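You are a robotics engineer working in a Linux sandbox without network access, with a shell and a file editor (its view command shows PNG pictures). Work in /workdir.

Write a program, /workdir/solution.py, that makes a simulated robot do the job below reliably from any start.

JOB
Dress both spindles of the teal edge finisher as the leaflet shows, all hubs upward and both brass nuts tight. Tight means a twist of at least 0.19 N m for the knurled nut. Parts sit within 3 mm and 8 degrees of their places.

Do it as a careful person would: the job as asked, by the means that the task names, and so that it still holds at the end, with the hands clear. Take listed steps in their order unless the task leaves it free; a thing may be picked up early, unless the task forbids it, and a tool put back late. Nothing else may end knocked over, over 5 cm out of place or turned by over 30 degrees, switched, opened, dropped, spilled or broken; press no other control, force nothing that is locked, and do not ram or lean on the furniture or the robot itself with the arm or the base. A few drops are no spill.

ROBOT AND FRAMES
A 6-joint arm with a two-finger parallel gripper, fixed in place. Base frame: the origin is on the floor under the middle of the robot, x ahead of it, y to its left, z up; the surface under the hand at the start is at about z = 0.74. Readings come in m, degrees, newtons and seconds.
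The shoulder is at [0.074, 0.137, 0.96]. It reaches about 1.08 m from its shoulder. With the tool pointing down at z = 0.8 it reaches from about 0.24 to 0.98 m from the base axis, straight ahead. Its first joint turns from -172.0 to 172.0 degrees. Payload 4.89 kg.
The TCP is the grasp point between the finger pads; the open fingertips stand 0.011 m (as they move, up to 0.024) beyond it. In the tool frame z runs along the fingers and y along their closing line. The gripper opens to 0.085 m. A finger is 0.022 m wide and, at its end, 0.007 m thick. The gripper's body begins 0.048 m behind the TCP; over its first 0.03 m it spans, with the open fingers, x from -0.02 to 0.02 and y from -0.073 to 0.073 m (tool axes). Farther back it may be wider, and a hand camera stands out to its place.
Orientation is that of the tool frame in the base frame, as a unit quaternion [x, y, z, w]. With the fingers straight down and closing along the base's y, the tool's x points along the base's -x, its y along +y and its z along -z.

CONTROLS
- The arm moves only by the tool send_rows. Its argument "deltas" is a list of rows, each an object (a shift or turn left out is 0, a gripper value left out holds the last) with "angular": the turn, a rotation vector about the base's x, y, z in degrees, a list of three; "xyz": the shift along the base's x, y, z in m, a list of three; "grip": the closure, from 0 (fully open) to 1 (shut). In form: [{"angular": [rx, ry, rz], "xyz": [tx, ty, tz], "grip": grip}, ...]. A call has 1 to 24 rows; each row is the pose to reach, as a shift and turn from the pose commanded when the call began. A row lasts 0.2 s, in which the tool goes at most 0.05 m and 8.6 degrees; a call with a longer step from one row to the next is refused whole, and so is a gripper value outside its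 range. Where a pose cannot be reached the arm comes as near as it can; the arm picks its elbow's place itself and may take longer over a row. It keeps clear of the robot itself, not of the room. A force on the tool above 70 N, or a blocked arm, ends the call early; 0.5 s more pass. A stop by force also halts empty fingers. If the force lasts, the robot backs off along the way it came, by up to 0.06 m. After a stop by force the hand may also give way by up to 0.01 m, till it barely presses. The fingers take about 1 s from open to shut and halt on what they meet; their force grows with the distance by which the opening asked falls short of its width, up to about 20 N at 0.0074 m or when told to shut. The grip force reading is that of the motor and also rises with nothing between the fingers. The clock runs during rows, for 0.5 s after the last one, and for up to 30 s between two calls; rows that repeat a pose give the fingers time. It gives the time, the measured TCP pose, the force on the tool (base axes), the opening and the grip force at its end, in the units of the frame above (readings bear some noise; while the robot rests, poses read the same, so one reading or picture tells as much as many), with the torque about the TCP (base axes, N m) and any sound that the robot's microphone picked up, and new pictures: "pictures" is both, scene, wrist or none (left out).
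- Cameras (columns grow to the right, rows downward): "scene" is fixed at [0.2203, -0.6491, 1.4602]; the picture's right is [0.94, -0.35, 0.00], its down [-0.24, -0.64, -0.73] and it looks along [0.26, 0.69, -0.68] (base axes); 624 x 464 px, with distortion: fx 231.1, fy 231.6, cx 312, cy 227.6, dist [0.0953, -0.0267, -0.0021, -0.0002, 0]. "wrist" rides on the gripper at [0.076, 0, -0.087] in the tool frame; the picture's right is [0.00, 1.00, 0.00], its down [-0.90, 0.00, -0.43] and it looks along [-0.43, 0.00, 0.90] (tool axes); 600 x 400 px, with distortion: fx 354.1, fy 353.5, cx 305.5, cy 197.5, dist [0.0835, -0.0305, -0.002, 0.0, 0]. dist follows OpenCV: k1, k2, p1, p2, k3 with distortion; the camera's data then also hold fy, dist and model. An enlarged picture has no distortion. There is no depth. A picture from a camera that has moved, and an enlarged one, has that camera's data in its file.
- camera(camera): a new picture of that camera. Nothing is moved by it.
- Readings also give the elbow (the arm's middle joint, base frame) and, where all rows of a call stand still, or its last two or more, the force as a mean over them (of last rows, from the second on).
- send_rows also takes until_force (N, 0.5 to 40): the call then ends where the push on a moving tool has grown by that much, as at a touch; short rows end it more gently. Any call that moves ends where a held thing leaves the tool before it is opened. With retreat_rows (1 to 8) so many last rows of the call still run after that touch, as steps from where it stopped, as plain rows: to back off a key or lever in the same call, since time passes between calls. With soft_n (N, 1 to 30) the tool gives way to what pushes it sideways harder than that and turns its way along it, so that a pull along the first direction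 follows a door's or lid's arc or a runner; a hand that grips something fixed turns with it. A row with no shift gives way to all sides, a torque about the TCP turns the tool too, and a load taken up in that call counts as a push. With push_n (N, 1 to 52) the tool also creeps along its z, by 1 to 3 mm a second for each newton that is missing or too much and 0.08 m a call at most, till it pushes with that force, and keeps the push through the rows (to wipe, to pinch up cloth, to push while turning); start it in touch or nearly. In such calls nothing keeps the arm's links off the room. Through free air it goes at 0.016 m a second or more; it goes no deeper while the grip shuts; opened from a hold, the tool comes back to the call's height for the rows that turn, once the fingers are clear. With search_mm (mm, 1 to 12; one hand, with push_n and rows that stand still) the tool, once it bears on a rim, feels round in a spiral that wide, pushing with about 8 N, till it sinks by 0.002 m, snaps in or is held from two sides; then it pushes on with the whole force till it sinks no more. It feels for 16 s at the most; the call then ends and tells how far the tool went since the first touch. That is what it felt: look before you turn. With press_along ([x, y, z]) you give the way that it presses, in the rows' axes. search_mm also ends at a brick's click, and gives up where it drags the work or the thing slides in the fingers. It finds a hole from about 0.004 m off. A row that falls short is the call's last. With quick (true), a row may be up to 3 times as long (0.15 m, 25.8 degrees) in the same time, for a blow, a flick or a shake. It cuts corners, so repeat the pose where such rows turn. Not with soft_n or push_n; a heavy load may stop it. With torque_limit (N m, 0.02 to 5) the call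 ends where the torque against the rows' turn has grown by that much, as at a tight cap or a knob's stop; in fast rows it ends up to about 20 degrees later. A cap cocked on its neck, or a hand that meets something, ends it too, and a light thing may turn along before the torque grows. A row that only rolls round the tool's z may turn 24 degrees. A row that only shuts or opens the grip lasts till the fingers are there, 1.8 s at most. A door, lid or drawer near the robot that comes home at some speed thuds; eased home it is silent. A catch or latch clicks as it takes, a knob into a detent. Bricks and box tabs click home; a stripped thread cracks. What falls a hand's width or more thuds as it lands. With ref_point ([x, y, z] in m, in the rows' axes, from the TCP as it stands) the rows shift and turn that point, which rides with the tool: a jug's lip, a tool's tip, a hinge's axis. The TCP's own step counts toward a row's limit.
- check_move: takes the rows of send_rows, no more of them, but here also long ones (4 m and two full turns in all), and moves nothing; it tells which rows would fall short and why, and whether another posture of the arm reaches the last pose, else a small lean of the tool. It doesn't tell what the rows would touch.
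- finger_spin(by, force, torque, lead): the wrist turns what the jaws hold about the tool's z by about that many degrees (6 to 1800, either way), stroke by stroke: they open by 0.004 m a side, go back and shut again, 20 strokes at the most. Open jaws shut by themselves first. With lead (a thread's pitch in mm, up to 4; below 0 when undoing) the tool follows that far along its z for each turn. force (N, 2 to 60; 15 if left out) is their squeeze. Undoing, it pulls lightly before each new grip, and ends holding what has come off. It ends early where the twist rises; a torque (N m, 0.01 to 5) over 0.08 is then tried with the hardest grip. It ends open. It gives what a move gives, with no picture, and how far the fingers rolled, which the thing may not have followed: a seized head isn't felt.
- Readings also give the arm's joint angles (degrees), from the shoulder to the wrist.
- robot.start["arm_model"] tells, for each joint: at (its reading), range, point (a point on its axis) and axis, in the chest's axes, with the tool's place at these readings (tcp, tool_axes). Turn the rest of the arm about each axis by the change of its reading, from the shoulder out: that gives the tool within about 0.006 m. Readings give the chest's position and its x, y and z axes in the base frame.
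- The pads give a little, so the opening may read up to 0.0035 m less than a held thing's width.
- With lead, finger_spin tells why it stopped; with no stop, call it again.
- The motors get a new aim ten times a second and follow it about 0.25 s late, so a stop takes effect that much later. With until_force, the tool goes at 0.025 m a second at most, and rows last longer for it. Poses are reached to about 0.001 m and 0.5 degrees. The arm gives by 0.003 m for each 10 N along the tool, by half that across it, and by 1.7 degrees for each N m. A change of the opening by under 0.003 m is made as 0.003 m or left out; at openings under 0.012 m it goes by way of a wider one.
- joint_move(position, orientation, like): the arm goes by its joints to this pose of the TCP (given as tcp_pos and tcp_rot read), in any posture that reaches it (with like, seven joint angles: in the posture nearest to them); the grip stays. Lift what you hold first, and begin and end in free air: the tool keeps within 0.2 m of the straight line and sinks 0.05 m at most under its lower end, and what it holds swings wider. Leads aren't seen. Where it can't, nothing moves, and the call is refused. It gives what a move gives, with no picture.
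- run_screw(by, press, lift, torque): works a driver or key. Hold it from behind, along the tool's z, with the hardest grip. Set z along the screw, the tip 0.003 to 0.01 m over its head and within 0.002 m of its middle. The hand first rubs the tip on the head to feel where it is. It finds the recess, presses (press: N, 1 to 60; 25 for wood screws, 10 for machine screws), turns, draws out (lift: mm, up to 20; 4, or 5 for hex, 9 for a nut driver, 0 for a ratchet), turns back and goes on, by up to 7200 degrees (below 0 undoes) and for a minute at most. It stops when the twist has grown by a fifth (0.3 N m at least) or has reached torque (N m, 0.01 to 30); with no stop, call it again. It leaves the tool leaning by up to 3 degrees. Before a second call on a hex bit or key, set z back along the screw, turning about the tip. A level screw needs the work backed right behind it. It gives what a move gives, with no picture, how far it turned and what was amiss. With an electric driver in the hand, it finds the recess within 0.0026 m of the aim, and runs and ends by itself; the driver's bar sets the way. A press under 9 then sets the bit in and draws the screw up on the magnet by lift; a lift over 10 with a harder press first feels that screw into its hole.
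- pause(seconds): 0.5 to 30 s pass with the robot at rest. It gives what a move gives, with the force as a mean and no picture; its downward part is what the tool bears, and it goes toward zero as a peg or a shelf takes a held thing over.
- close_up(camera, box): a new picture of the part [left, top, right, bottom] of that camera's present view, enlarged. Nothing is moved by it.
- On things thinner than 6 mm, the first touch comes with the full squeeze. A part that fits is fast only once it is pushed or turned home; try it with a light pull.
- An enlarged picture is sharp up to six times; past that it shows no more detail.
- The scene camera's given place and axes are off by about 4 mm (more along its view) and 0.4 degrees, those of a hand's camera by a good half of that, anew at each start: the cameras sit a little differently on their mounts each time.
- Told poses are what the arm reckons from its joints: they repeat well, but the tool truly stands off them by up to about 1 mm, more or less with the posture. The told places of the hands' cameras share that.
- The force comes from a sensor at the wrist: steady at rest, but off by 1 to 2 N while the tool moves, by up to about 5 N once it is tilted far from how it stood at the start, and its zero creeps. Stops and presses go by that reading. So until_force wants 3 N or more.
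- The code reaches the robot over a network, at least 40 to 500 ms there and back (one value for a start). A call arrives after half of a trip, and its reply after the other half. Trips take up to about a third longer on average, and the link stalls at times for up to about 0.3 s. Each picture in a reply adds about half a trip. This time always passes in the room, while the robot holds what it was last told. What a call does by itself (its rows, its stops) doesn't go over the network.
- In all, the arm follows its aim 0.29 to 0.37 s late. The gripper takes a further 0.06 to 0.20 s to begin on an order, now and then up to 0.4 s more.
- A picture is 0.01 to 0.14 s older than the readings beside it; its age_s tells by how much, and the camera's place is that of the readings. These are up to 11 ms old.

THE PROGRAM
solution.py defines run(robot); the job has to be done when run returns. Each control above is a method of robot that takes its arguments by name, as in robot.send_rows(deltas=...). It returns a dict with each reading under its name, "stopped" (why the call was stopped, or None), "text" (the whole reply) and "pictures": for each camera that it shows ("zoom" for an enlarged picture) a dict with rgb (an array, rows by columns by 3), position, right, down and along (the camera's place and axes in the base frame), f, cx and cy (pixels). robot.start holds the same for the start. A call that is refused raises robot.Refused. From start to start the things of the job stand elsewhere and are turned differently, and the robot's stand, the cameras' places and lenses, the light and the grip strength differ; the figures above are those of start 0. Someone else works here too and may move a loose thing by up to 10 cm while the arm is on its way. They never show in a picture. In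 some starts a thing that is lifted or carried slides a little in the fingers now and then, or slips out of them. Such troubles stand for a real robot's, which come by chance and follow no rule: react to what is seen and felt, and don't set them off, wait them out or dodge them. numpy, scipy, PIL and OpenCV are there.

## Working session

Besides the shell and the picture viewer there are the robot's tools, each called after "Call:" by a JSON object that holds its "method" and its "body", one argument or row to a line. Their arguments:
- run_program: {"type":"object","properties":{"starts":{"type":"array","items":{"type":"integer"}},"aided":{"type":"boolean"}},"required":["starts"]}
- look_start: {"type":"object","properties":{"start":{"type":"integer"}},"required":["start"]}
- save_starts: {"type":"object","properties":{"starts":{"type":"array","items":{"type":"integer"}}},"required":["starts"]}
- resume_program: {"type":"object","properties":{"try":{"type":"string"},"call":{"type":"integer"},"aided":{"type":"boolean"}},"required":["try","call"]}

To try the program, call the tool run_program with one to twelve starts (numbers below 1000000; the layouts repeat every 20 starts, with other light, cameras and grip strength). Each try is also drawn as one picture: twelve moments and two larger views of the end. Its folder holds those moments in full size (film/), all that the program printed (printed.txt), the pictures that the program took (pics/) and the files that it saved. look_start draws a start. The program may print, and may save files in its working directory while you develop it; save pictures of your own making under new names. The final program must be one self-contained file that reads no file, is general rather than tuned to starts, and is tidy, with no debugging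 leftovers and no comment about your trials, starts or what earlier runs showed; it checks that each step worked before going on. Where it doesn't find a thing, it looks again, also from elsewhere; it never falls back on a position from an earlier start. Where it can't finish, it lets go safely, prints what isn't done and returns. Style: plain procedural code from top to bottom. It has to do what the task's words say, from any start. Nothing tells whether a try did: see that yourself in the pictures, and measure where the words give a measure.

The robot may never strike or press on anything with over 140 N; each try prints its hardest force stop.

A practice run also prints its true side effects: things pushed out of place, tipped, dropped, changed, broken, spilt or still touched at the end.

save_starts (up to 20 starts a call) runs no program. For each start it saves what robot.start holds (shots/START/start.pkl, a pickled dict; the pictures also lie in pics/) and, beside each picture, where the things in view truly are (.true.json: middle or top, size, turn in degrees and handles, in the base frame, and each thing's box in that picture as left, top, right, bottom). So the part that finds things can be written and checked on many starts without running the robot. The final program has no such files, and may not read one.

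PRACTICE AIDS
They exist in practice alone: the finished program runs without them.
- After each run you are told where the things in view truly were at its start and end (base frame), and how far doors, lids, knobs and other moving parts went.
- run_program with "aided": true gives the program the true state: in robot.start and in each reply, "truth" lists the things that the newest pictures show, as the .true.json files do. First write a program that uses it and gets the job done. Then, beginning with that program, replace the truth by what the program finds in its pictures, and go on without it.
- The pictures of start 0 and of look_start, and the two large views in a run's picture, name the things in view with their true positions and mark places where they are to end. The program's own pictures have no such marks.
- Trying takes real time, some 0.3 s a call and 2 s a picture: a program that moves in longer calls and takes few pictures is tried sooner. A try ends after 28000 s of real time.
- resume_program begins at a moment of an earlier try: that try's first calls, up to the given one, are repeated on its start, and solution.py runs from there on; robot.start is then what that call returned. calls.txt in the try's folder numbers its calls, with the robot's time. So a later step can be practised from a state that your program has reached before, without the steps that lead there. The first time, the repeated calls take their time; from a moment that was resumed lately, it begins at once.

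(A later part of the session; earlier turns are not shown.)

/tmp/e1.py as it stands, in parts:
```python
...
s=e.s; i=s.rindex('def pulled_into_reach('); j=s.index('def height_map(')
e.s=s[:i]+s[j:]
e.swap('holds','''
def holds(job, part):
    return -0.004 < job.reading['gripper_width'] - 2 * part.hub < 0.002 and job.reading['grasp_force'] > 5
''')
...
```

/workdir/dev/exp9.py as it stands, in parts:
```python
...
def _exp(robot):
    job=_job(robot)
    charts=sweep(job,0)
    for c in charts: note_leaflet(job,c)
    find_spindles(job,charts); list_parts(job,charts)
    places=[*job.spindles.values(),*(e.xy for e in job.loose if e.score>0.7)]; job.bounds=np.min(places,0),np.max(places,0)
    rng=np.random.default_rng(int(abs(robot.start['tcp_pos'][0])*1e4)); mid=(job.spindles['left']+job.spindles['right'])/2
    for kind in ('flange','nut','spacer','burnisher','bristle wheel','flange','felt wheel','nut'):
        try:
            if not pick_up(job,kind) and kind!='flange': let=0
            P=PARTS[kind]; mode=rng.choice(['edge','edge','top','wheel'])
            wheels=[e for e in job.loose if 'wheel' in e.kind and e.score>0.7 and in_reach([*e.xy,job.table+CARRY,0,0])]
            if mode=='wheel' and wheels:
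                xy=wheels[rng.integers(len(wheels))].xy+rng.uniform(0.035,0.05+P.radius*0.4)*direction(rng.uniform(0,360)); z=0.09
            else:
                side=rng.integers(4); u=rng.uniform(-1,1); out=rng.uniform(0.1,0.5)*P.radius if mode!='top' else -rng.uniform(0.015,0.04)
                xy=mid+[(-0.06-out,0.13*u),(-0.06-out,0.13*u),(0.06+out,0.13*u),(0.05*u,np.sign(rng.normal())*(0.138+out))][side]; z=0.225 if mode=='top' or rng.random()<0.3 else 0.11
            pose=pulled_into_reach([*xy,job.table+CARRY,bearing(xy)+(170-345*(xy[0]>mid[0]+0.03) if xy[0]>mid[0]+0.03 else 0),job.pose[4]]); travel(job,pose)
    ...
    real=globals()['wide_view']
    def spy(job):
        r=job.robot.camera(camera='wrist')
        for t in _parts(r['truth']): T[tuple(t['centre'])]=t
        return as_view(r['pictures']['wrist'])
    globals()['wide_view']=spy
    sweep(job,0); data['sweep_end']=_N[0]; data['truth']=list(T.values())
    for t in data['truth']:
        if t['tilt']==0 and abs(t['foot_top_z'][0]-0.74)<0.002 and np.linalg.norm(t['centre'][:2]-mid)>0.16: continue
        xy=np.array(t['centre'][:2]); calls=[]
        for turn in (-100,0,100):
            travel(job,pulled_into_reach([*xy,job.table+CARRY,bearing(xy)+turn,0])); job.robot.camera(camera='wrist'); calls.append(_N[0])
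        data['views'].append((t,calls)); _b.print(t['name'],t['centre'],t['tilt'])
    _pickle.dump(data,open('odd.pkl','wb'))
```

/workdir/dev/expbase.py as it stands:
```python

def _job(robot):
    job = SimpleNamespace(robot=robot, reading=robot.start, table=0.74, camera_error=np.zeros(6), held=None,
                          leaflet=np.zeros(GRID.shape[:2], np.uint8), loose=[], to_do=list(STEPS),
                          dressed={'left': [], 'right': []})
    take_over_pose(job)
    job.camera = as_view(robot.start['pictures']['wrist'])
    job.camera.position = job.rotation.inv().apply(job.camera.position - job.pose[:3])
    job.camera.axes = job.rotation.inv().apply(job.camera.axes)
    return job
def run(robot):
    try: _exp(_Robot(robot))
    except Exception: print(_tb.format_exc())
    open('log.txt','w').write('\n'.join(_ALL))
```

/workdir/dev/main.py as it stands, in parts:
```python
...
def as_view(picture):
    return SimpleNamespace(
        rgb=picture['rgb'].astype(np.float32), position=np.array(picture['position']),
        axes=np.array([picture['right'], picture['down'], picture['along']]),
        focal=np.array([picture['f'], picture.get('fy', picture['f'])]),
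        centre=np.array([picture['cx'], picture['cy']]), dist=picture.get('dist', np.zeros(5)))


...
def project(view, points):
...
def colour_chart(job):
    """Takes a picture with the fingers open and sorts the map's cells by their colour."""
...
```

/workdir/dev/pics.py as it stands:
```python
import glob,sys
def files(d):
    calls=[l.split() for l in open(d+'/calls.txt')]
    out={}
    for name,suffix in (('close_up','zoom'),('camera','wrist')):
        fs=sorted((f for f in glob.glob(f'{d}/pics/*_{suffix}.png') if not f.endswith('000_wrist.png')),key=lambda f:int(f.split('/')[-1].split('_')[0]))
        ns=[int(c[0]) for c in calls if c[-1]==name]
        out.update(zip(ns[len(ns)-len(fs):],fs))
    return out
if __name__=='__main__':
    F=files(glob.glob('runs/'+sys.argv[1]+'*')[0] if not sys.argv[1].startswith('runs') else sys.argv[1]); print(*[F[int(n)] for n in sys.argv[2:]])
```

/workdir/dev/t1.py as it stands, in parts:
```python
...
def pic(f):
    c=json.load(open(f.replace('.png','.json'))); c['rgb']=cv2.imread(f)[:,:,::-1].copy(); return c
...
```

View /workdir/runs/025_start200/film.png

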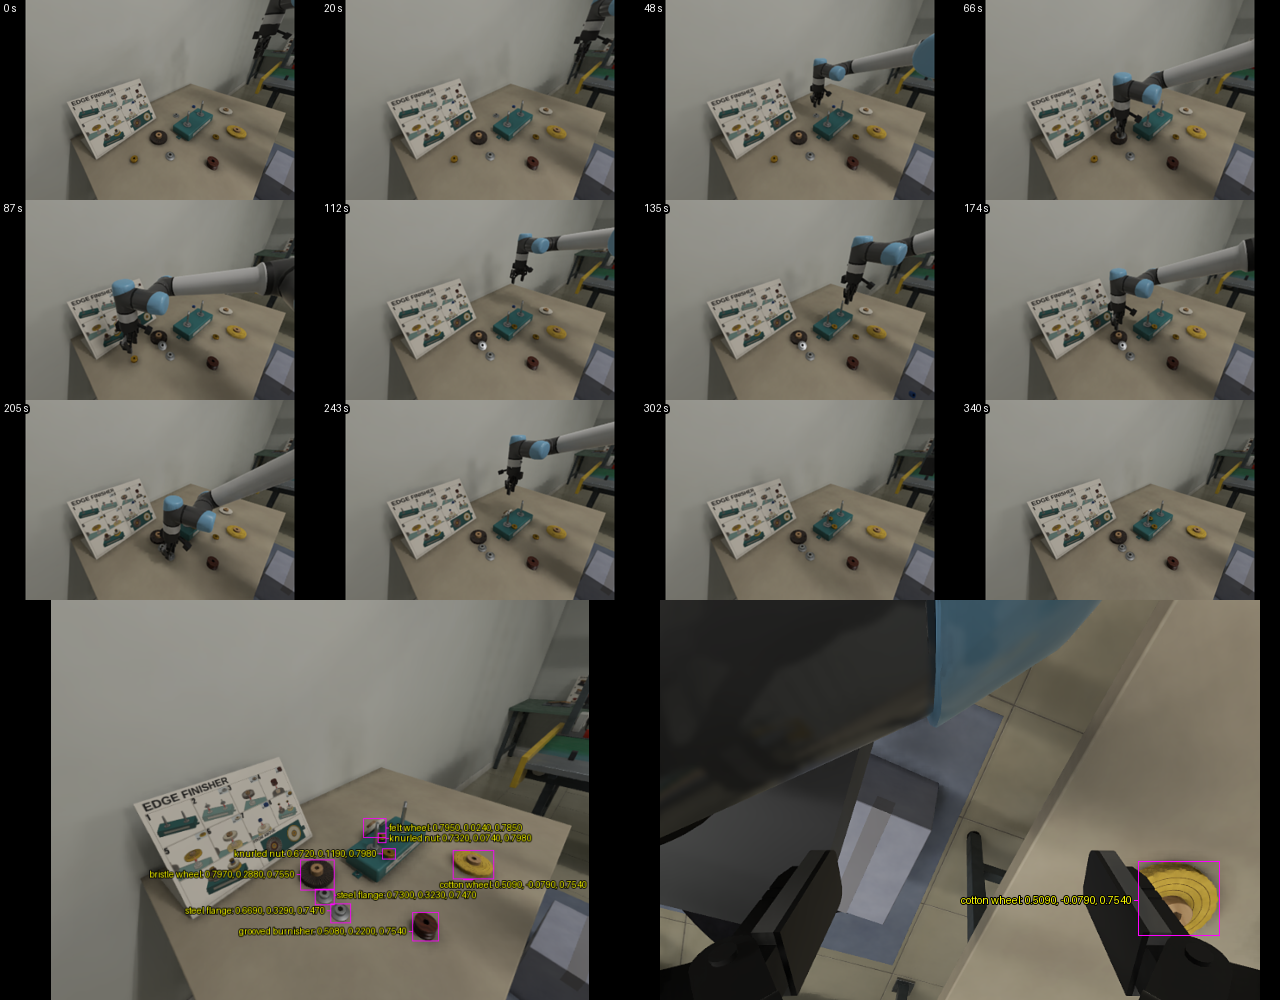

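```bash
cd /workdir; sed -i "s/        if t\['tilt'\]==0 and abs/        if t['centre'][2]<0.7 or np.linalg.norm(t['centre'][:2])>1.15 or t['tilt']==0 and abs/; s/for kind in ('flange','nut','spacer','burnisher','bristle wheel','flange','felt wheel','nut'):/for kind in ('flange','nut','burnisher','bristle wheel','flange','felt wheel','nut','cotton wheel','spacer'):/; s/if not pick_up(job,kind) and kind!='flange': let=0/job.loose=[e for e in job.loose if e.score>0.6]; pick_up(job,kind)/" dev/exp9.py; cat dev/main.py dev/hooks.py dev/expbase.py dev/exp9.py > solution.py
```

```text
(no output)
```

Call:
{"method": "run_program", "body": {
  "starts": [200,202,204,205,210,212],
  "aided": true
}}

```text
start 200: the program ran to its end; ended at 416 s after 205 calls; force stops 0; side effects: fin brush was dropped, not set down; fin mop was dropped, not set down; fin flange was dropped, not set down; picture: runs/026_start200/film.png
truly, at the start (base frame, m): steel flange middle [0.669, 0.329, 0.747], turned 99.0 degrees; bristle wheel middle [0.792, 0.291, 0.755], turned 97.0 degrees; grooved burnisher middle [0.508, 0.22, 0.754], turned -126.0 degrees; steel flange middle [0.862, 0.051, 0.747], turned 63.0 degrees; cotton wheel middle [0.509, -0.079, 0.754], turned 144.0 degrees; felt wheel middle [0.64, -0.257, 0.753], turned 19.0 degrees; spacer middle [0.839, -0.142, 0.746], turned -151.0 degrees; knurled nut middle [0.774, 0.468, 0.748], turned -72.0 degrees; knurled nut middle [0.57, 0.051, 0.748], turned 68.0 degrees
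truly, at the end (base frame, m): steel flange middle [0.488, -0.024, 0.747], turned -122.0 degrees; bristle wheel middle [0.583, 0.131, 0.755], turned -22.0 degrees; grooved burnisher middle [0.508, 0.22, 0.754], turned -126.0 degrees; steel flange middle [0.862, 0.051, 0.747], turned 63.0 degrees; cotton wheel middle [0.774, 0.096, 0.804], turned -6.0 degrees; felt wheel middle [0.827, -0.003, 0.755], turned -129.0 degrees; spacer middle [0.839, -0.142, 0.746], turned -151.0 degrees; knurled nut middle [0.757, 0.309, 0.748], turned -83.0 degrees; knurled nut middle [0.488, 0.047, 0.748], turned 88.0 degrees
flange [0.488, -0.024, 0.747] 180
bristle wheel [0.583, 0.131, 0.755] 180
flange [0.862, 0.051, 0.747] 0
cotton wheel [0.774, 0.096, 0.804] 6
felt wheel [0.827, -0.003, 0.755] 3

start 202: the program ran to its end; ended at 435 s after 215 calls; force stops 0; side effects: none; picture: runs/026_start202/film.png
truly, at the start (base frame, m): steel flange middle [0.575, -0.056, 0.747], turned 68.0 degrees; bristle wheel middle [0.786, 0.361, 0.755], turned 129.0 degrees; grooved burnisher middle [0.517, 0.087, 0.754], turned -159.0 degrees; steel flange middle [0.903, -0.027, 0.747], turned 87.0 degrees; cotton wheel middle [0.665, -0.432, 0.754], turned 64.0 degrees; felt wheel middle [0.866, -0.194, 0.753], turned -97.0 degrees; spacer middle [0.675, -0.262, 0.746], turned 175.0 degrees; knurled nut middle [0.624, 0.242, 0.748], turned 33.0 degrees; knurled nut middle [0.661, -0.188, 0.748], turned 173.0 degrees
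truly, at the end (base frame, m): steel flange middle [0.794, -0.188, 0.747], turned -114.0 degrees; bristle wheel middle [0.705, 0.345, 0.755], turned 124.0 degrees; grooved burnisher middle [0.512, 0.087, 0.754], turned -160.0 degrees; steel flange middle [0.898, -0.039, 0.747], turned -84.0 degrees; cotton wheel middle [0.665, -0.432, 0.754], turned 64.0 degrees; felt wheel middle [0.584, 0.081, 0.753], turned -104.0 degrees; spacer middle [0.663, 0.338, 0.764], turned -125.0 degrees; knurled nut middle [0.699, -0.372, 0.757], turned -30.0 degrees; knurled nut middle [0.656, 0.249, 0.748], turned 21.0 degrees; leaflet middle [0.996, 0.311, 0.873], turned -87.0 degrees
flange [0.898, -0.039, 0.747] 180
felt wheel [0.584, 0.081, 0.753] 180
spacer [0.663, 0.338, 0.764] 0
nut [0.699, -0.372, 0.757] 90
nut [0.656, 0.249, 0.748] 180

start 204: the program ran to its end; ended at 401 s after 204 calls; force stops 0; side effects: none; picture: runs/026_start204/film.png
truly, at the start (base frame, m): steel flange middle [0.853, 0.039, 0.747], turned -133.0 degrees; bristle wheel middle [0.508, 0.052, 0.755], turned -110.0 degrees; grooved burnisher middle [0.721, 0.368, 0.754], turned 173.0 degrees; steel flange middle [0.557, -0.08, 0.747], turned -66.0 degrees; cotton wheel middle [0.827, -0.466, 0.754], turned -38.0 degrees; felt wheel middle [0.872, -0.137, 0.753], turned 179.0 degrees; spacer middle [0.512, -0.322, 0.746], turned -79.0 degrees; knurled nut middle [0.635, 0.228, 0.748], turned -114.0 degrees; knurled nut middle [0.599, -0.17, 0.748], turned -164.0 degrees
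truly, at the end (base frame, m): steel flange middle [0.853, 0.039, 0.747], turned -133.0 degrees; bristle wheel middle [0.562, 0.021, 0.755], turned -115.0 degrees; grooved burnisher middle [0.721, 0.368, 0.754], turned 173.0 degrees; steel flange middle [0.747, -0.317, 0.747], turned 16.0 degrees; cotton wheel middle [0.689, 0.181, 0.779], turned 12.0 degrees; felt wheel middle [0.872, -0.137, 0.753], turned 179.0 degrees; spacer middle [0.512, -0.322, 0.746], turned -79.0 degrees; knurled nut middle [0.769, -0.237, 0.748], turned 159.0 degrees; knurled nut middle [0.807, 0.106, 0.748], turned 128.0 degrees; leaflet middle [1.0, 0.31, 0.873], turned -93.0 degrees
flange [0.853, 0.039, 0.747] 0
bristle wheel [0.562, 0.021, 0.755] 0
flange [0.747, -0.317, 0.747] 180
cotton wheel [0.689, 0.181, 0.779] 34
nut [0.769, -0.237, 0.748] 180
nut [0.807, 0.106, 0.748] 180

start 205: the program ran to its end; ended at 292 s after 154 calls; force stops 0; side effects: none; picture: runs/026_start205/film.png
truly, at the start (base frame, m): steel flange middle [0.564, -0.042, 0.747], turned -102.0 degrees; bristle wheel middle [0.635, 0.374, 0.755], turned -43.0 degrees; grooved burnisher middle [0.589, 0.085, 0.754], turned -46.0 degrees; steel flange middle [0.918, -0.014, 0.747], turned -45.0 degrees; cotton wheel middle [0.572, -0.189, 0.754], turned 97.0 degrees; felt wheel middle [0.881, -0.208, 0.753], turned -14.0 degrees; spacer middle [0.609, -0.429, 0.746], turned -163.0 degrees; knurled nut middle [0.767, 0.445, 0.748], turned -168.0 degrees; knurled nut middle [0.699, -0.267, 0.748], turned 121.0 degrees
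truly, at the end (base frame, m): steel flange middle [0.564, -0.042, 0.747], turned -102.0 degrees; bristle wheel middle [0.635, 0.374, 0.755], turned -43.0 degrees; grooved burnisher middle [0.589, 0.085, 0.754], turned -46.0 degrees; steel flange middle [0.918, -0.014, 0.747], turned -45.0 degrees; cotton wheel middle [0.572, -0.189, 0.754], turned 97.0 degrees; felt wheel middle [0.881, -0.208, 0.753], turned -14.0 degrees; spacer middle [0.609, -0.429, 0.746], turned -163.0 degrees; knurled nut middle [0.767, 0.445, 0.748], turned -168.0 degrees; knurled nut middle [0.699, -0.267, 0.748], turned 121.0 degrees; leaflet middle [1.047, 0.369, 0.873], turned -100.0 degrees
flange [0.918, -0.014, 0.747] 0

start 210: the program ran to its end; ended at 523 s after 238 calls; force stops 0; side effects: none; picture: runs/026_start210/film.png
truly, at the start (base frame, m): steel flange middle [0.589, 0.324, 0.747], turned 151.0 degrees; bristle wheel middle [0.58, 0.1, 0.755], turned -97.0 degrees; grooved burnisher middle [0.665, 0.454, 0.754], turned -37.0 degrees; steel flange middle [0.598, -0.122, 0.747], turned 172.0 degrees; cotton wheel middle [0.695, -0.485, 0.754], turned -92.0 degrees; felt wheel middle [0.687, -0.295, 0.753], turned -97.0 degrees; spacer middle [0.57, -0.324, 0.746], turned 101.0 degrees; knurled nut middle [0.531, 0.219, 0.748], turned 48.0 degrees; knurled nut middle [0.583, -0.013, 0.748], turned -164.0 degrees
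truly, at the end (base frame, m): steel flange middle [0.701, -0.564, 0.747], turned 71.0 degrees; bristle wheel middle [0.783, 0.195, 0.755], turned -117.0 degrees; grooved burnisher middle [0.66, 0.128, 0.804], turned -52.0 degrees; steel flange middle [0.627, -0.452, 0.747], turned 148.0 degrees; cotton wheel middle [0.624, -0.079, 0.782], turned -66.0 degrees; felt wheel middle [0.636, 0.021, 0.784], turned -76.0 degrees; spacer middle [0.811, -0.097, 0.746], turned -54.0 degrees; knurled nut middle [0.748, -0.179, 0.748], turned -165.0 degrees; knurled nut middle [0.775, 0.033, 0.798], turned 38.0 degrees; leaflet middle [0.935, 0.277, 0.873], turned -91.0 degrees
bristle wheel [0.783, 0.195, 0.755] 180
burnisher [0.66, 0.128, 0.804] 0
cotton wheel [0.624, -0.079, 0.782] 38
felt wheel [0.636, 0.021, 0.784] 54
spacer [0.811, -0.097, 0.746] 0
nut [0.775, 0.033, 0.798] 0

start 212: the program ran to its end; ended at 523 s after 226 calls; force stops 0; side effects: none; picture: runs/026_start212/film.png
truly, at the start (base frame, m): steel flange middle [0.612, 0.418, 0.747], turned 111.0 degrees; bristle wheel middle [0.621, -0.038, 0.755], turned 128.0 degrees; grooved burnisher middle [0.647, 0.132, 0.754], turned -132.0 degrees; steel flange middle [0.687, -0.271, 0.747], turned -83.0 degrees; cotton wheel middle [0.875, -0.38, 0.754], turned 126.0 degrees; felt wheel middle [0.891, -0.192, 0.753], turned 131.0 degrees; spacer middle [0.773, -0.228, 0.746], turned 114.0 degrees; knurled nut middle [0.568, 0.113, 0.748], turned 22.0 degrees; knurled nut middle [0.585, -0.359, 0.748], turned 157.0 degrees
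truly, at the end (base frame, m): steel flange middle [0.612, 0.418, 0.747], turned 111.0 degrees; bristle wheel middle [0.979, 0.077, 0.757], turned -14.0 degrees; grooved burnisher middle [0.799, 0.011, 0.804], turned 49.0 degrees; steel flange middle [0.866, -0.307, 0.747], turned 134.0 degrees; cotton wheel middle [0.796, -0.163, 0.786], turned 155.0 degrees; felt wheel middle [0.795, 0.163, 0.783], turned 163.0 degrees; spacer middle [0.773, -0.228, 0.746], turned 114.0 degrees; knurled nut middle [0.57, -0.107, 0.748], turned -177.0 degrees
bristle wheel [0.979, 0.077, 0.757] 2
burnisher [0.799, 0.011, 0.804] 0
cotton wheel [0.796, -0.163, 0.786] 46
felt wheel [0.795, 0.163, 0.783] 51
nut [0.57, -0.107, 0.748] 180
```

```bash
cd /workdir; cat > dev/odd.py <<'E'
import sys,glob,pickle; sys.path.insert(0,'dev')
import main
from main import *
from t1 import pic
from pics import files
def load(pattern='runs/026_start*'):
    for d in sorted(glob.glob(pattern)):
        D=pickle.load(open(d+'/odd.pkl','rb')); F=files(d); yield d,D,F,SimpleNamespace(**D['job'])
def chart_of(job,f):
    main.wide_view=lambda job:as_view(pic(f)); return colour_chart(job)
if __name__=='__main__':
    rows=[]
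    for d,D,F,job in load():
        for t,calls in D['views']:
            if t['tilt'] in (0,180) and t['centre'][2]<0.76: continue
            row=[]
            for c in calls:
                v=as_view(pic(F[c])); p=project(v,np.array(t['centre'])).astype(int)
                im=cv2.copyMakeBorder(v.rgb.astype(np.uint8)[:,:,::-1],100,100,100,100,0)[p[1]:p[1]+200,p[0]:p[0]+200].copy(); row.append(im)
            cv2.putText(row[0],f"{d[-3:]} {t['name']} {t['tilt']}",(2,12),0,0.45,(0,0,255),1); rows.append(np.hstack(row))
    while len(rows)%3: rows.append(rows[0]*0)
    cv2.imwrite('/tmp/s.png',np.vstack([np.hstack(rows[i:i+3]) for i in range(0,len(rows),3)]))
E
python3 dev/odd.py
```

```text
(no output)
```

View /tmp/s.png

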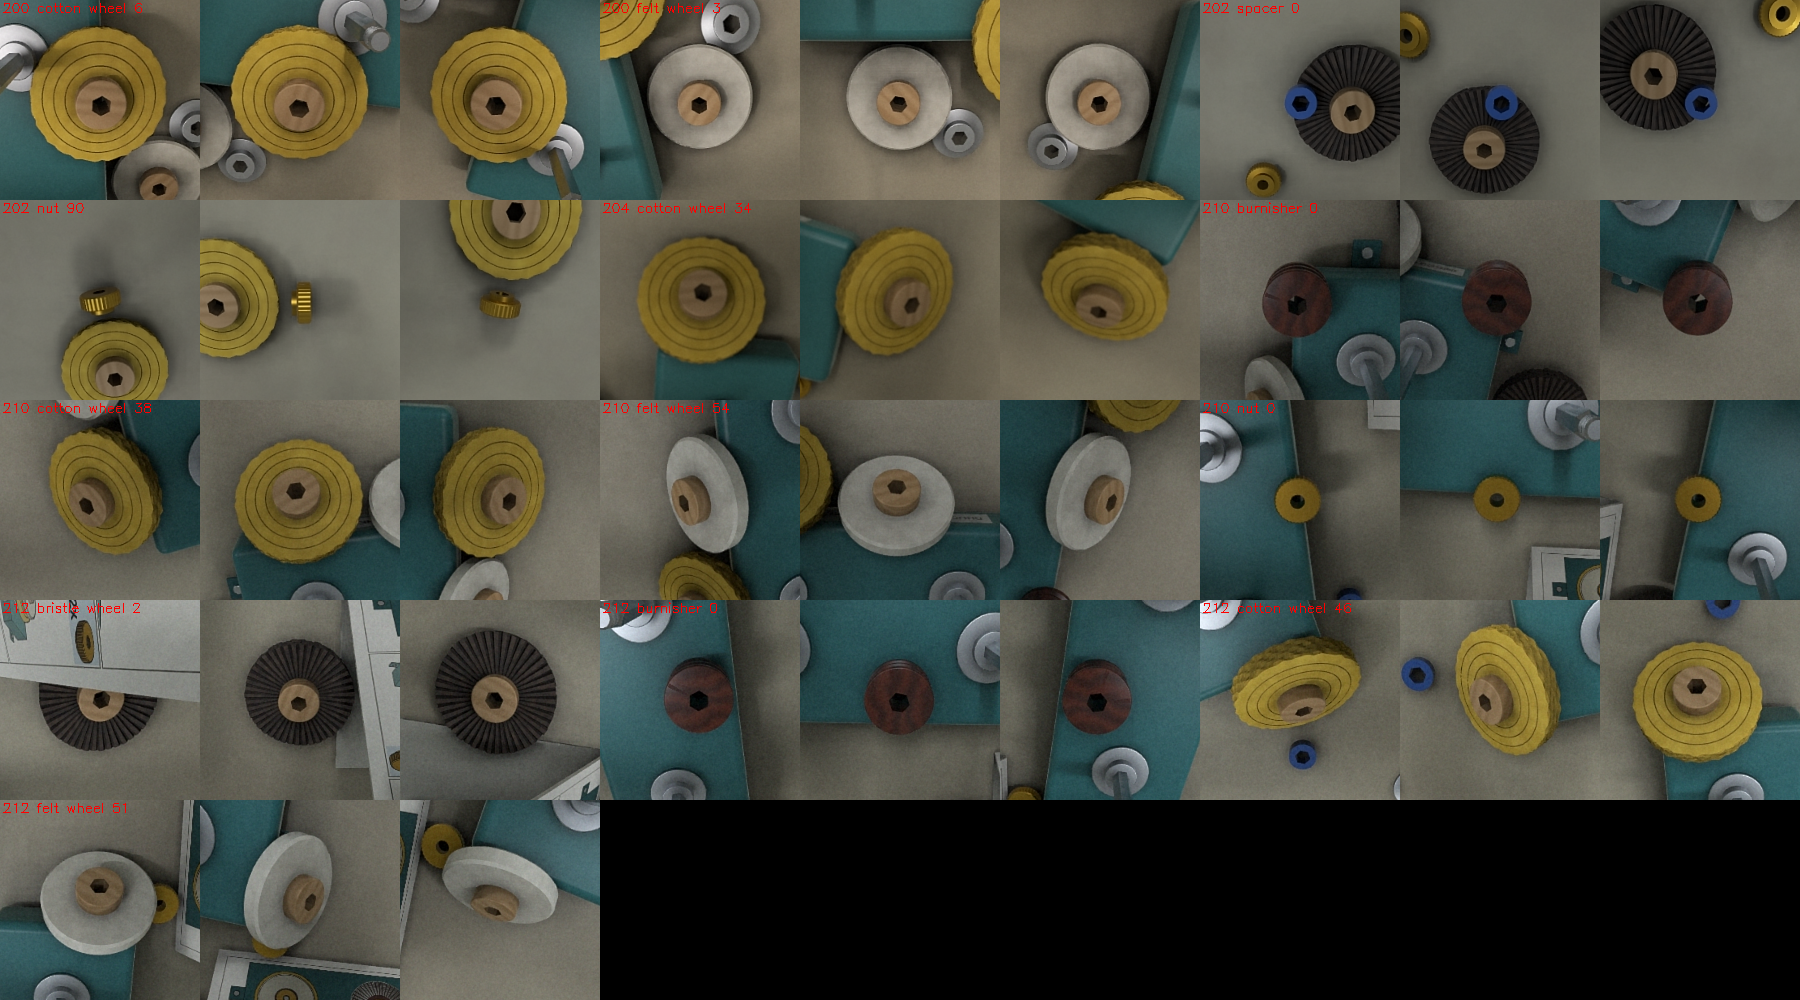

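```bash
cd /workdir; ls; ls dev; wc -l dev/main.py; sed -n 1,330p dev/main.py
```

```text
dev
pics
runs
shots
solution.py
start0
003_zoom.png
004_zoom.png
005_zoom.png
006_zoom.png
007_zoom.png
011_zoom.png
012_zoom.png
a.png
b.png
build.sh
cal.pkl
cal.py
det.py
ed.py
exp1.py
exp2.py
exp3.py
exp4.py
exp5.py
exp6.py
exp7.py
exp8.py
exp9.py
expbase.py
exph.py
geo.py
hooks.py
layouts.pkl
leaf.png
lib0.py
m_scene0.png
m_scene1.png
m_wrist0.png
m_wrist1.png
main.py
main_v1.py
main_v2.py
mont.py
o101.png
o107.png
odd.py
pics.py
sheet.py
sp.png
stats.py
t1.py
t10.py
t11.py
t12.py
t2.py
t3.py
t4.py
t5.py
t6.py
t7.py
t8.py
t9.py
939 dev/main.py
"""Dresses both spindles of the edge finisher as its leaflet shows.

Lengths are in m and angles in degrees, in the base frame. The hand's pose is
[x, y, z, yaw, tilt]: at yaw 0 the fingers close along y and the camera is on the
robot's side; a positive tilt points the fingers away from the camera's side.
"""
import re
from collections import namedtuple
from itertools import combinations
from types import SimpleNamespace

import cv2
import numpy as np
from scipy.ndimage import gaussian_filter1d, maximum_filter1d
from scipy.optimize import least_squares
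from scipy.spatial.transform import Rotation

# radius, disc: of the widest piece; hub: radius where it is gripped;
# grip: height of the fingertips over the part's underside.
Part = namedtuple('Part', 'radius disc hub height grip colour')
PARTS = {
    'flange': Part(0.024, 0.004, 0.014, 0.014, 0.0055, 'steel'),
    'bristle wheel': Part(0.050, 0.018, 0.018, 0.030, 0.0195, 'dark'),
    'burnisher': Part(0.024, 0.028, 0.024, 0.028, 0.0120, 'red'),
    'cotton wheel': Part(0.050, 0.016, 0.018, 0.028, 0.0175, 'yellow'),
    'felt wheel': Part(0.045, 0.014, 0.018, 0.026, 0.0155, 'white'),
    'spacer': Part(0.013, 0.012, 0.013, 0.012, 0.0015, 'blue'),
    'nut': Part(0.017, 0.016, 0.017, 0.016, 0.0030, 'yellow'),
}
STEPS = [('flange', 'left'), ('flange', 'right'), ('bristle wheel', 'left'), ('burnisher', 'left'),
         ('cotton wheel', 'right'), ('felt wheel', 'right'), ('spacer', 'right'),
         ('nut', 'left'), ('nut', 'right')]
HEX_BORE, ROUND_BORE = 0.00635, 0.005235    # from the middle to the wall
NUT_BOSS = 0.0105                           # radius of the boss on a nut's underside
NUT_TWIST, NUT_PITCH = 0.25, 1.5            # N m, mm

# For each way that a part may lie, the hand's tilts that right it: taken at one, it is set down at the other.
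RIGHTING = {'upright': {0: 0}, 'on its side': {-45: 45, 45: -45}, 'upside down': {-62: 56}}

# The finisher; heights are over the table.
HOUSING_HALF = np.array([0.060, 0.138])
HOUSING_TOP, COLLAR_LEVEL, FIRST_SEAT = 0.050, 0.0525, 0.062
COLLAR_RADIUS, TIP_RADIUS, SPINDLE_GAP = 0.0238, 0.00396, 0.150
TIP = {'left': 0.149, 'right': 0.157}
THREAD, NUT_LEAD_IN = 0.019, 0.0055         # how far under the tip the hexagon begins, and a nut first rests

# The robot.
FULL_OPENING, PALM = 0.0852, 0.048
SHOULDER = np.array([0.06, 0.0, 0.96])
ARM_LENGTH, ARM_OFFSET, WRIST_LINK, HAND_LENGTH = 0.805, 0.127, 0.100, 0.242
CARRY, SURVEY = 0.225, 0.380                # heights of the TCP over the table

# The map of the table, and colours against the table's own:
# log brightness, log red/green, log blue/green, spread of brightness, spread of hue.
CELL = 0.002
CORNER = np.array([0.2, -0.8])
GRID = CORNER + CELL * np.stack(np.mgrid[0:520, 0:750], -1)
COLOURS = {
    'table': (0.0, 0.0, 0.0, 0.25, 0.025),
    'steel': (-0.1, -0.07, 0.12, 0.3, 0.04),
    'white': (0.3, -0.03, 0.07, 0.08, 0.03),
    'dark': (-1.1, 0.06, 0.05, 0.3, 0.07),
    'yellow': (-0.3, 0.15, -0.8, 0.4, 0.2),
    'red': (-0.85, 0.36, 0.0, 0.3, 0.12),
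    'blue': (-0.5, -0.4, 0.62, 0.4, 0.17),
    'teal': (-0.35, -0.64, 0.15, 0.4, 0.14),
    'wood': (0.0, 0.2, -0.17, 0.3, 0.07),
}


class Setback(Exception):
    """A step did not work."""


# ---------------------------------------------------------------- moving

def orientation(yaw, tilt):
    return Rotation.from_euler('ZY', [yaw, 180 - tilt], degrees=True)


def direction(angle):
    return np.stack([np.cos(np.radians(angle)), np.sin(np.radians(angle))], -1)


def wrap(angle, period):
    return (angle + period / 2) % period - period / 2


def bearing(xy):
    return np.degrees(np.arctan2(xy[1] - SHOULDER[1], xy[0] - SHOULDER[0]))


def finger_reach(opening):
    """How far the fingertips stand beyond the TCP."""
    return np.interp(opening, [0, 0.013, 0.0255, 0.0384, 0.0516, 0.0684, 0.0852],
                     [0.0243, 0.0247, 0.0243, 0.0233, 0.0211, 0.0173, 0.0113])


def wrist_joint(pose):
    """Where the forearm ends at this pose, and how far that is from the shoulder."""
    axis = orientation(*pose[3:]).apply([0, 0, 1])
    centre = pose[:3] - HAND_LENGTH * axis - SHOULDER
    swing = np.arcsin(ARM_OFFSET / max(np.hypot(*centre[:2]), ARM_OFFSET))
    sideways = np.r_[direction(np.degrees(np.arctan2(centre[1], centre[0]) - swing) + 90), 0]
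    link = np.cross(sideways, axis)
    joint = centre + WRIST_LINK * link / np.linalg.norm(link)
    return SHOULDER + joint, np.linalg.norm(joint - ARM_OFFSET * sideways)


def in_reach(pose):
    return wrist_joint(np.asarray(pose))[1] < ARM_LENGTH


def take_over_pose(job):
    """Takes the measured pose for the commanded one."""
    job.rotation = Rotation.from_quat(job.reading['tcp_rot'])
    axes, joints = job.rotation.as_matrix(), job.reading['joint angles']
    rough = joints[0] - joints[-1]
    yaw = rough + wrap(np.degrees(np.arctan2(-axes[0, 1], axes[1, 1])) - rough, 360)
    tilt = np.degrees(np.arctan2(axes[:2, 2] @ direction(yaw), -axes[2, 2]))
    job.pose = np.r_[job.reading['tcp_pos'], yaw, tilt]


def move(job, goal, step=0.04, touch=None):
    """Goes straight to a pose. Returns False if a touch of so many newtons ended the move."""
    start, goal = job.pose, np.array(goal, float)
    way = goal - start
    count = int(np.ceil(max(np.linalg.norm(way[:3]) / step, np.linalg.norm(way[3:]) / 7, 1)))
    poses = [*np.linspace(start, goal, count + 1)[1:], goal]
    guard = {'until_force': touch} if touch else {}
    for first in range(0, len(poses), 24):
        batch = poses[first:first + 24]
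        rows = [{'xyz': (pose[:3] - job.pose[:3]).tolist(),
                 'angular': (orientation(*pose[3:]) * job.rotation.inv()).as_rotvec(degrees=True).tolist()}
                for pose in batch]
        job.reading = job.robot.send_rows(deltas=rows, **guard)
        job.pose = batch[-1]
        reached, stopped = np.array(job.reading['tcp_pos']), job.reading['stopped']
        touched = bool(touch and stopped and 'as much as was asked' in stopped)
        if touched:
            job.pose = start + way * ((reached - start[:3]) @ way[:3]) / (way[:3] @ way[:3])
        elif stopped or np.linalg.norm(reached - job.pose[:3]) > 0.005:
            take_over_pose(job)
            raise Setback(stopped or 'the arm fell short of a pose')
        job.rotation = orientation(*job.pose[3:])
        if touched:
            return False
    return True


def move_to_height(job, z, **how):
    return move(job, np.r_[job.pose[:2], z, job.pose[3:]], **how)


def rise(job):
    if job.pose[2] < job.table + CARRY - 0.001:
        move_to_height(job, job.table + CARRY, step=0.025)


def pulled_into_reach(pose):
    pose = np.array(pose, float)
    while not in_reach(pose) and np.linalg.norm(pose[:2] - SHOULDER[:2]) > 0.4:
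        pose[:2] -= 0.005 * direction(bearing(pose))
    return pose


def overhead(job, pose):
    return np.r_[pose[:2], job.table + CARRY, pose[3:]]


def travel(job, pose):
    """Goes over a pose at carrying height; with the hand upright where the direct way is out of reach."""
    goal = overhead(job, pose)
    if not all(in_reach(waypoint) for waypoint in np.linspace(job.pose, goal, 12)[1:-1]):
        for end in (job.pose, goal):
            move(job, pulled_into_reach([*end[:4], 0]))
    move(job, goal)


def set_opening(job, opening):
    closure = float(np.clip(1 - opening / FULL_OPENING, 0, 1))
    job.reading = job.robot.send_rows(deltas=[{'grip': closure}])


def holds(job, part):
    return -0.004 < job.reading['gripper_width'] - 2 * part.hub < 0.002 and job.reading['grasp_force'] > 5


# ---------------------------------------------------------------- the hand's camera

def as_view(picture):
    return SimpleNamespace(
        rgb=picture['rgb'].astype(np.float32), position=np.array(picture['position']),
        axes=np.array([picture['right'], picture['down'], picture['along']]),
        focal=np.array([picture['f'], picture.get('fy', picture['f'])]),
        centre=np.array([picture['cx'], picture['cy']]), dist=picture.get('dist', np.zeros(5)))


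def corrected(view, error):
    """The view with its camera shifted and turned, in its own axes, by the mount's error."""
    return SimpleNamespace(**{**vars(view), 'position': view.position + error[:3] @ view.axes,
                              'axes': Rotation.from_rotvec(error[3:]).as_matrix() @ view.axes})


def project(view, points):
    local = (points - view.position) @ view.axes.T
    x, y = local[..., 0] / local[..., 2], local[..., 1] / local[..., 2]
    k1, k2, p1, p2, k3 = view.dist
    r2 = x * x + y * y
    radial = 1 + r2 * (k1 + r2 * (k2 + r2 * k3))
    return view.centre + view.focal * np.stack([x * radial + 2 * p1 * x * y + p2 * (r2 + 2 * x * x),
                                                y * radial + 2 * p2 * x * y + p1 * (r2 + 2 * y * y)], -1)


def sample(view, points):
    """The picture's colours at a grid of points in the room."""
    pixels = np.clip(project(view, points), -1, 9999).astype(np.float32)
    return cv2.remap(view.rgb, pixels[..., 0], pixels[..., 1], cv2.INTER_LINEAR, borderMode=cv2.BORDER_REPLICATE)


def along_sight(view, point, z):
    """The point at height z that the camera sees in the same place."""
    return view.position + (point - view.position) * (z - view.position[2]) / (point[2] - view.position[2])


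def wide_view(job):
    return corrected(as_view(job.robot.camera(camera='wrist')['pictures']['wrist']), job.camera_error)


def close_view(job, point, radius):
    """An enlarged picture of what lies within that radius of a point."""
    tool = Rotation.from_quat(job.reading['tcp_rot'])
    camera = corrected(SimpleNamespace(**{
        **vars(job.camera), 'position': job.reading['tcp_pos'] + tool.apply(job.camera.position),
        'axes': tool.apply(job.camera.axes)}), job.camera_error)
    size = np.array(camera.rgb.shape[1::-1])
    half = size / size[1] * np.clip(camera.focal[0] * radius / np.linalg.norm(point - camera.position), 34, 190)
    middle = np.clip(project(camera, point), half, size - half)
    box = [int(edge) for edge in np.r_[middle - half, middle + half]]
    return corrected(as_view(job.robot.close_up(camera='wrist', box=box)['pictures']['zoom']), job.camera_error)


# ---------------------------------------------------------------- outlines in enlarged pictures

def circle(radius):
    normals = direction(np.arange(0, 360, 6))
    return SimpleNamespace(points=radius * normals, normals=normals, spins=[0])


def hexagon(apothem):
    """A hexagon with a corner on its x axis."""
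    angles = np.repeat(np.arange(30, 360, 60), 9)
    along = np.tile(np.linspace(-0.45, 0.45, 9), 6)[:, None]
    return SimpleNamespace(points=apothem * (direction(angles) + along * direction(angles + 90)),
                           normals=direction(angles), spins=np.arange(-30, 30, 4))


def bore(kind):
    return circle(ROUND_BORE) if kind == 'nut' else hexagon(HEX_BORE)


def in_room(face, flat, origin=1):
    """Puts flat points on a face [x, y, z, yaw, pitch, spin]; with origin 0, flat directions."""
    axes = Rotation.from_euler('ZYZ', face[3:], degrees=True).as_matrix()
    return origin * face[:3] + flat @ axes[:, :2].T


def search_outline(view, outline, face, reach):
    """Slides and spins an outline within a face's plane. Returns the best face and its match, up to 1."""
    pixel = 0.00015
    slack = int(reach / pixel)
    half = slack + int(np.linalg.norm(outline.points, axis=1).max() / pixel) + 2
    image = sample(view, in_room(face, pixel * np.stack(np.mgrid[-half:half + 1, -half:half + 1], -1)))
    dx, dy = np.gradient(cv2.GaussianBlur(np.sqrt(image + 4), (0, 0), 1.3), axis=(0, 1))
    energy = (dx * dx + dy * dy).sum(2)
    edges = ((dx + 1j * dy) ** 2).sum(2) / (energy + 6 * np.median(energy) + 1e-5)
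    best, best_match = face, -1
    for spin in outline.spins:
        turn = complex(*direction(spin))
        match = np.zeros((2 * slack + 1, 2 * slack + 1))
        for point, normal in zip(outline.points @ [1, 1j] * turn / pixel, outline.normals @ [1, 1j] * turn):
            i, j = half - slack + round(point.real), half - slack + round(point.imag)
            match += (edges[i:i + 2 * slack + 1, j:j + 2 * slack + 1] / normal ** 2).real / len(outline.points)
        if match.max() > best_match:
            shift = pixel * (np.array(np.unravel_index(match.argmax(), match.shape)) - slack)
            best, best_match = np.r_[in_room(face, shift), face[3:5], face[5] + spin], match.max()
    return best, best_match


def best_outline(view, outline, reach, faces):
    return max((search_outline(view, outline, face, reach) for face in faces), key=lambda found: found[1])


def fit_outline(view, outline, face, rise_by=0.0, pitch_by=0.0):
    """Fits an outline to the edges near it; its height and pitch may change by about so much.

    Returns the face and the share of the outline that lies on an edge.
    """
    freedom = np.array([0.01, 0.01, rise_by, 0, pitch_by, 20 * (len(outline.spins) > 1)])
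    tangents = outline.normals @ [[0, 1], [-1, 0]]
    guess, change = face, np.zeros(6)
    for span in (0.0009, 0.0006, 0.0004):
        points, normals, along = in_room(face, outline.points), *(
            in_room(face, flat, 0) for flat in (outline.normals, tangents))
        steps = np.arange(-span - 0.0003, span + 0.0003, 0.00002)
        lines = points[:, None] + normals[:, None] * steps[:, None]
        profile = sum(sample(view, lines + shift * along[:, None]) for shift in np.linspace(-4e-4, 4e-4, 7))
        slope = np.linalg.norm(gaussian_filter1d(profile, 4, axis=1, order=1), axis=2)
        crests = slope * (slope == maximum_filter1d(slope, 7, axis=1)) * (abs(steps) <= span)
        outermost = ((crests >= 0.4 * crests.max(1)[:, None]) * np.arange(len(steps))).argmax(1)
        found = project(view, lines[np.arange(len(lines)), outermost])
        across = (project(view, points + 1e-4 * along) - project(view, points)) @ [[0, 1], [-1, 0]]
        across /= np.linalg.norm(across, axis=1)[:, None]

        def misfit(trial):
            model = project(view, in_room(guess + freedom * trial, outline.points))
            return np.r_[((model - found) * across).sum(1), trial]

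        solution = least_squares(misfit, change, loss='cauchy', f_scale=1.0)
        change = solution.x
        face = guess + freedom * change
    tolerance = max(1.3, 0.00015 * view.focal[0] / np.linalg.norm(face[:3] - view.position))
    return face, np.mean(abs(solution.fun[:-6]) < tolerance)


def measure_flat(job, entry, reach):
    """Looks for a listed part's bore from above and renews its entry. Returns whether it lies flat there."""
    part, outline = PARTS[entry.kind], bore(entry.kind)
    top = np.r_[entry.xy, entry.floor + part.height]
    view = close_view(job, top, reach + 0.009)
```

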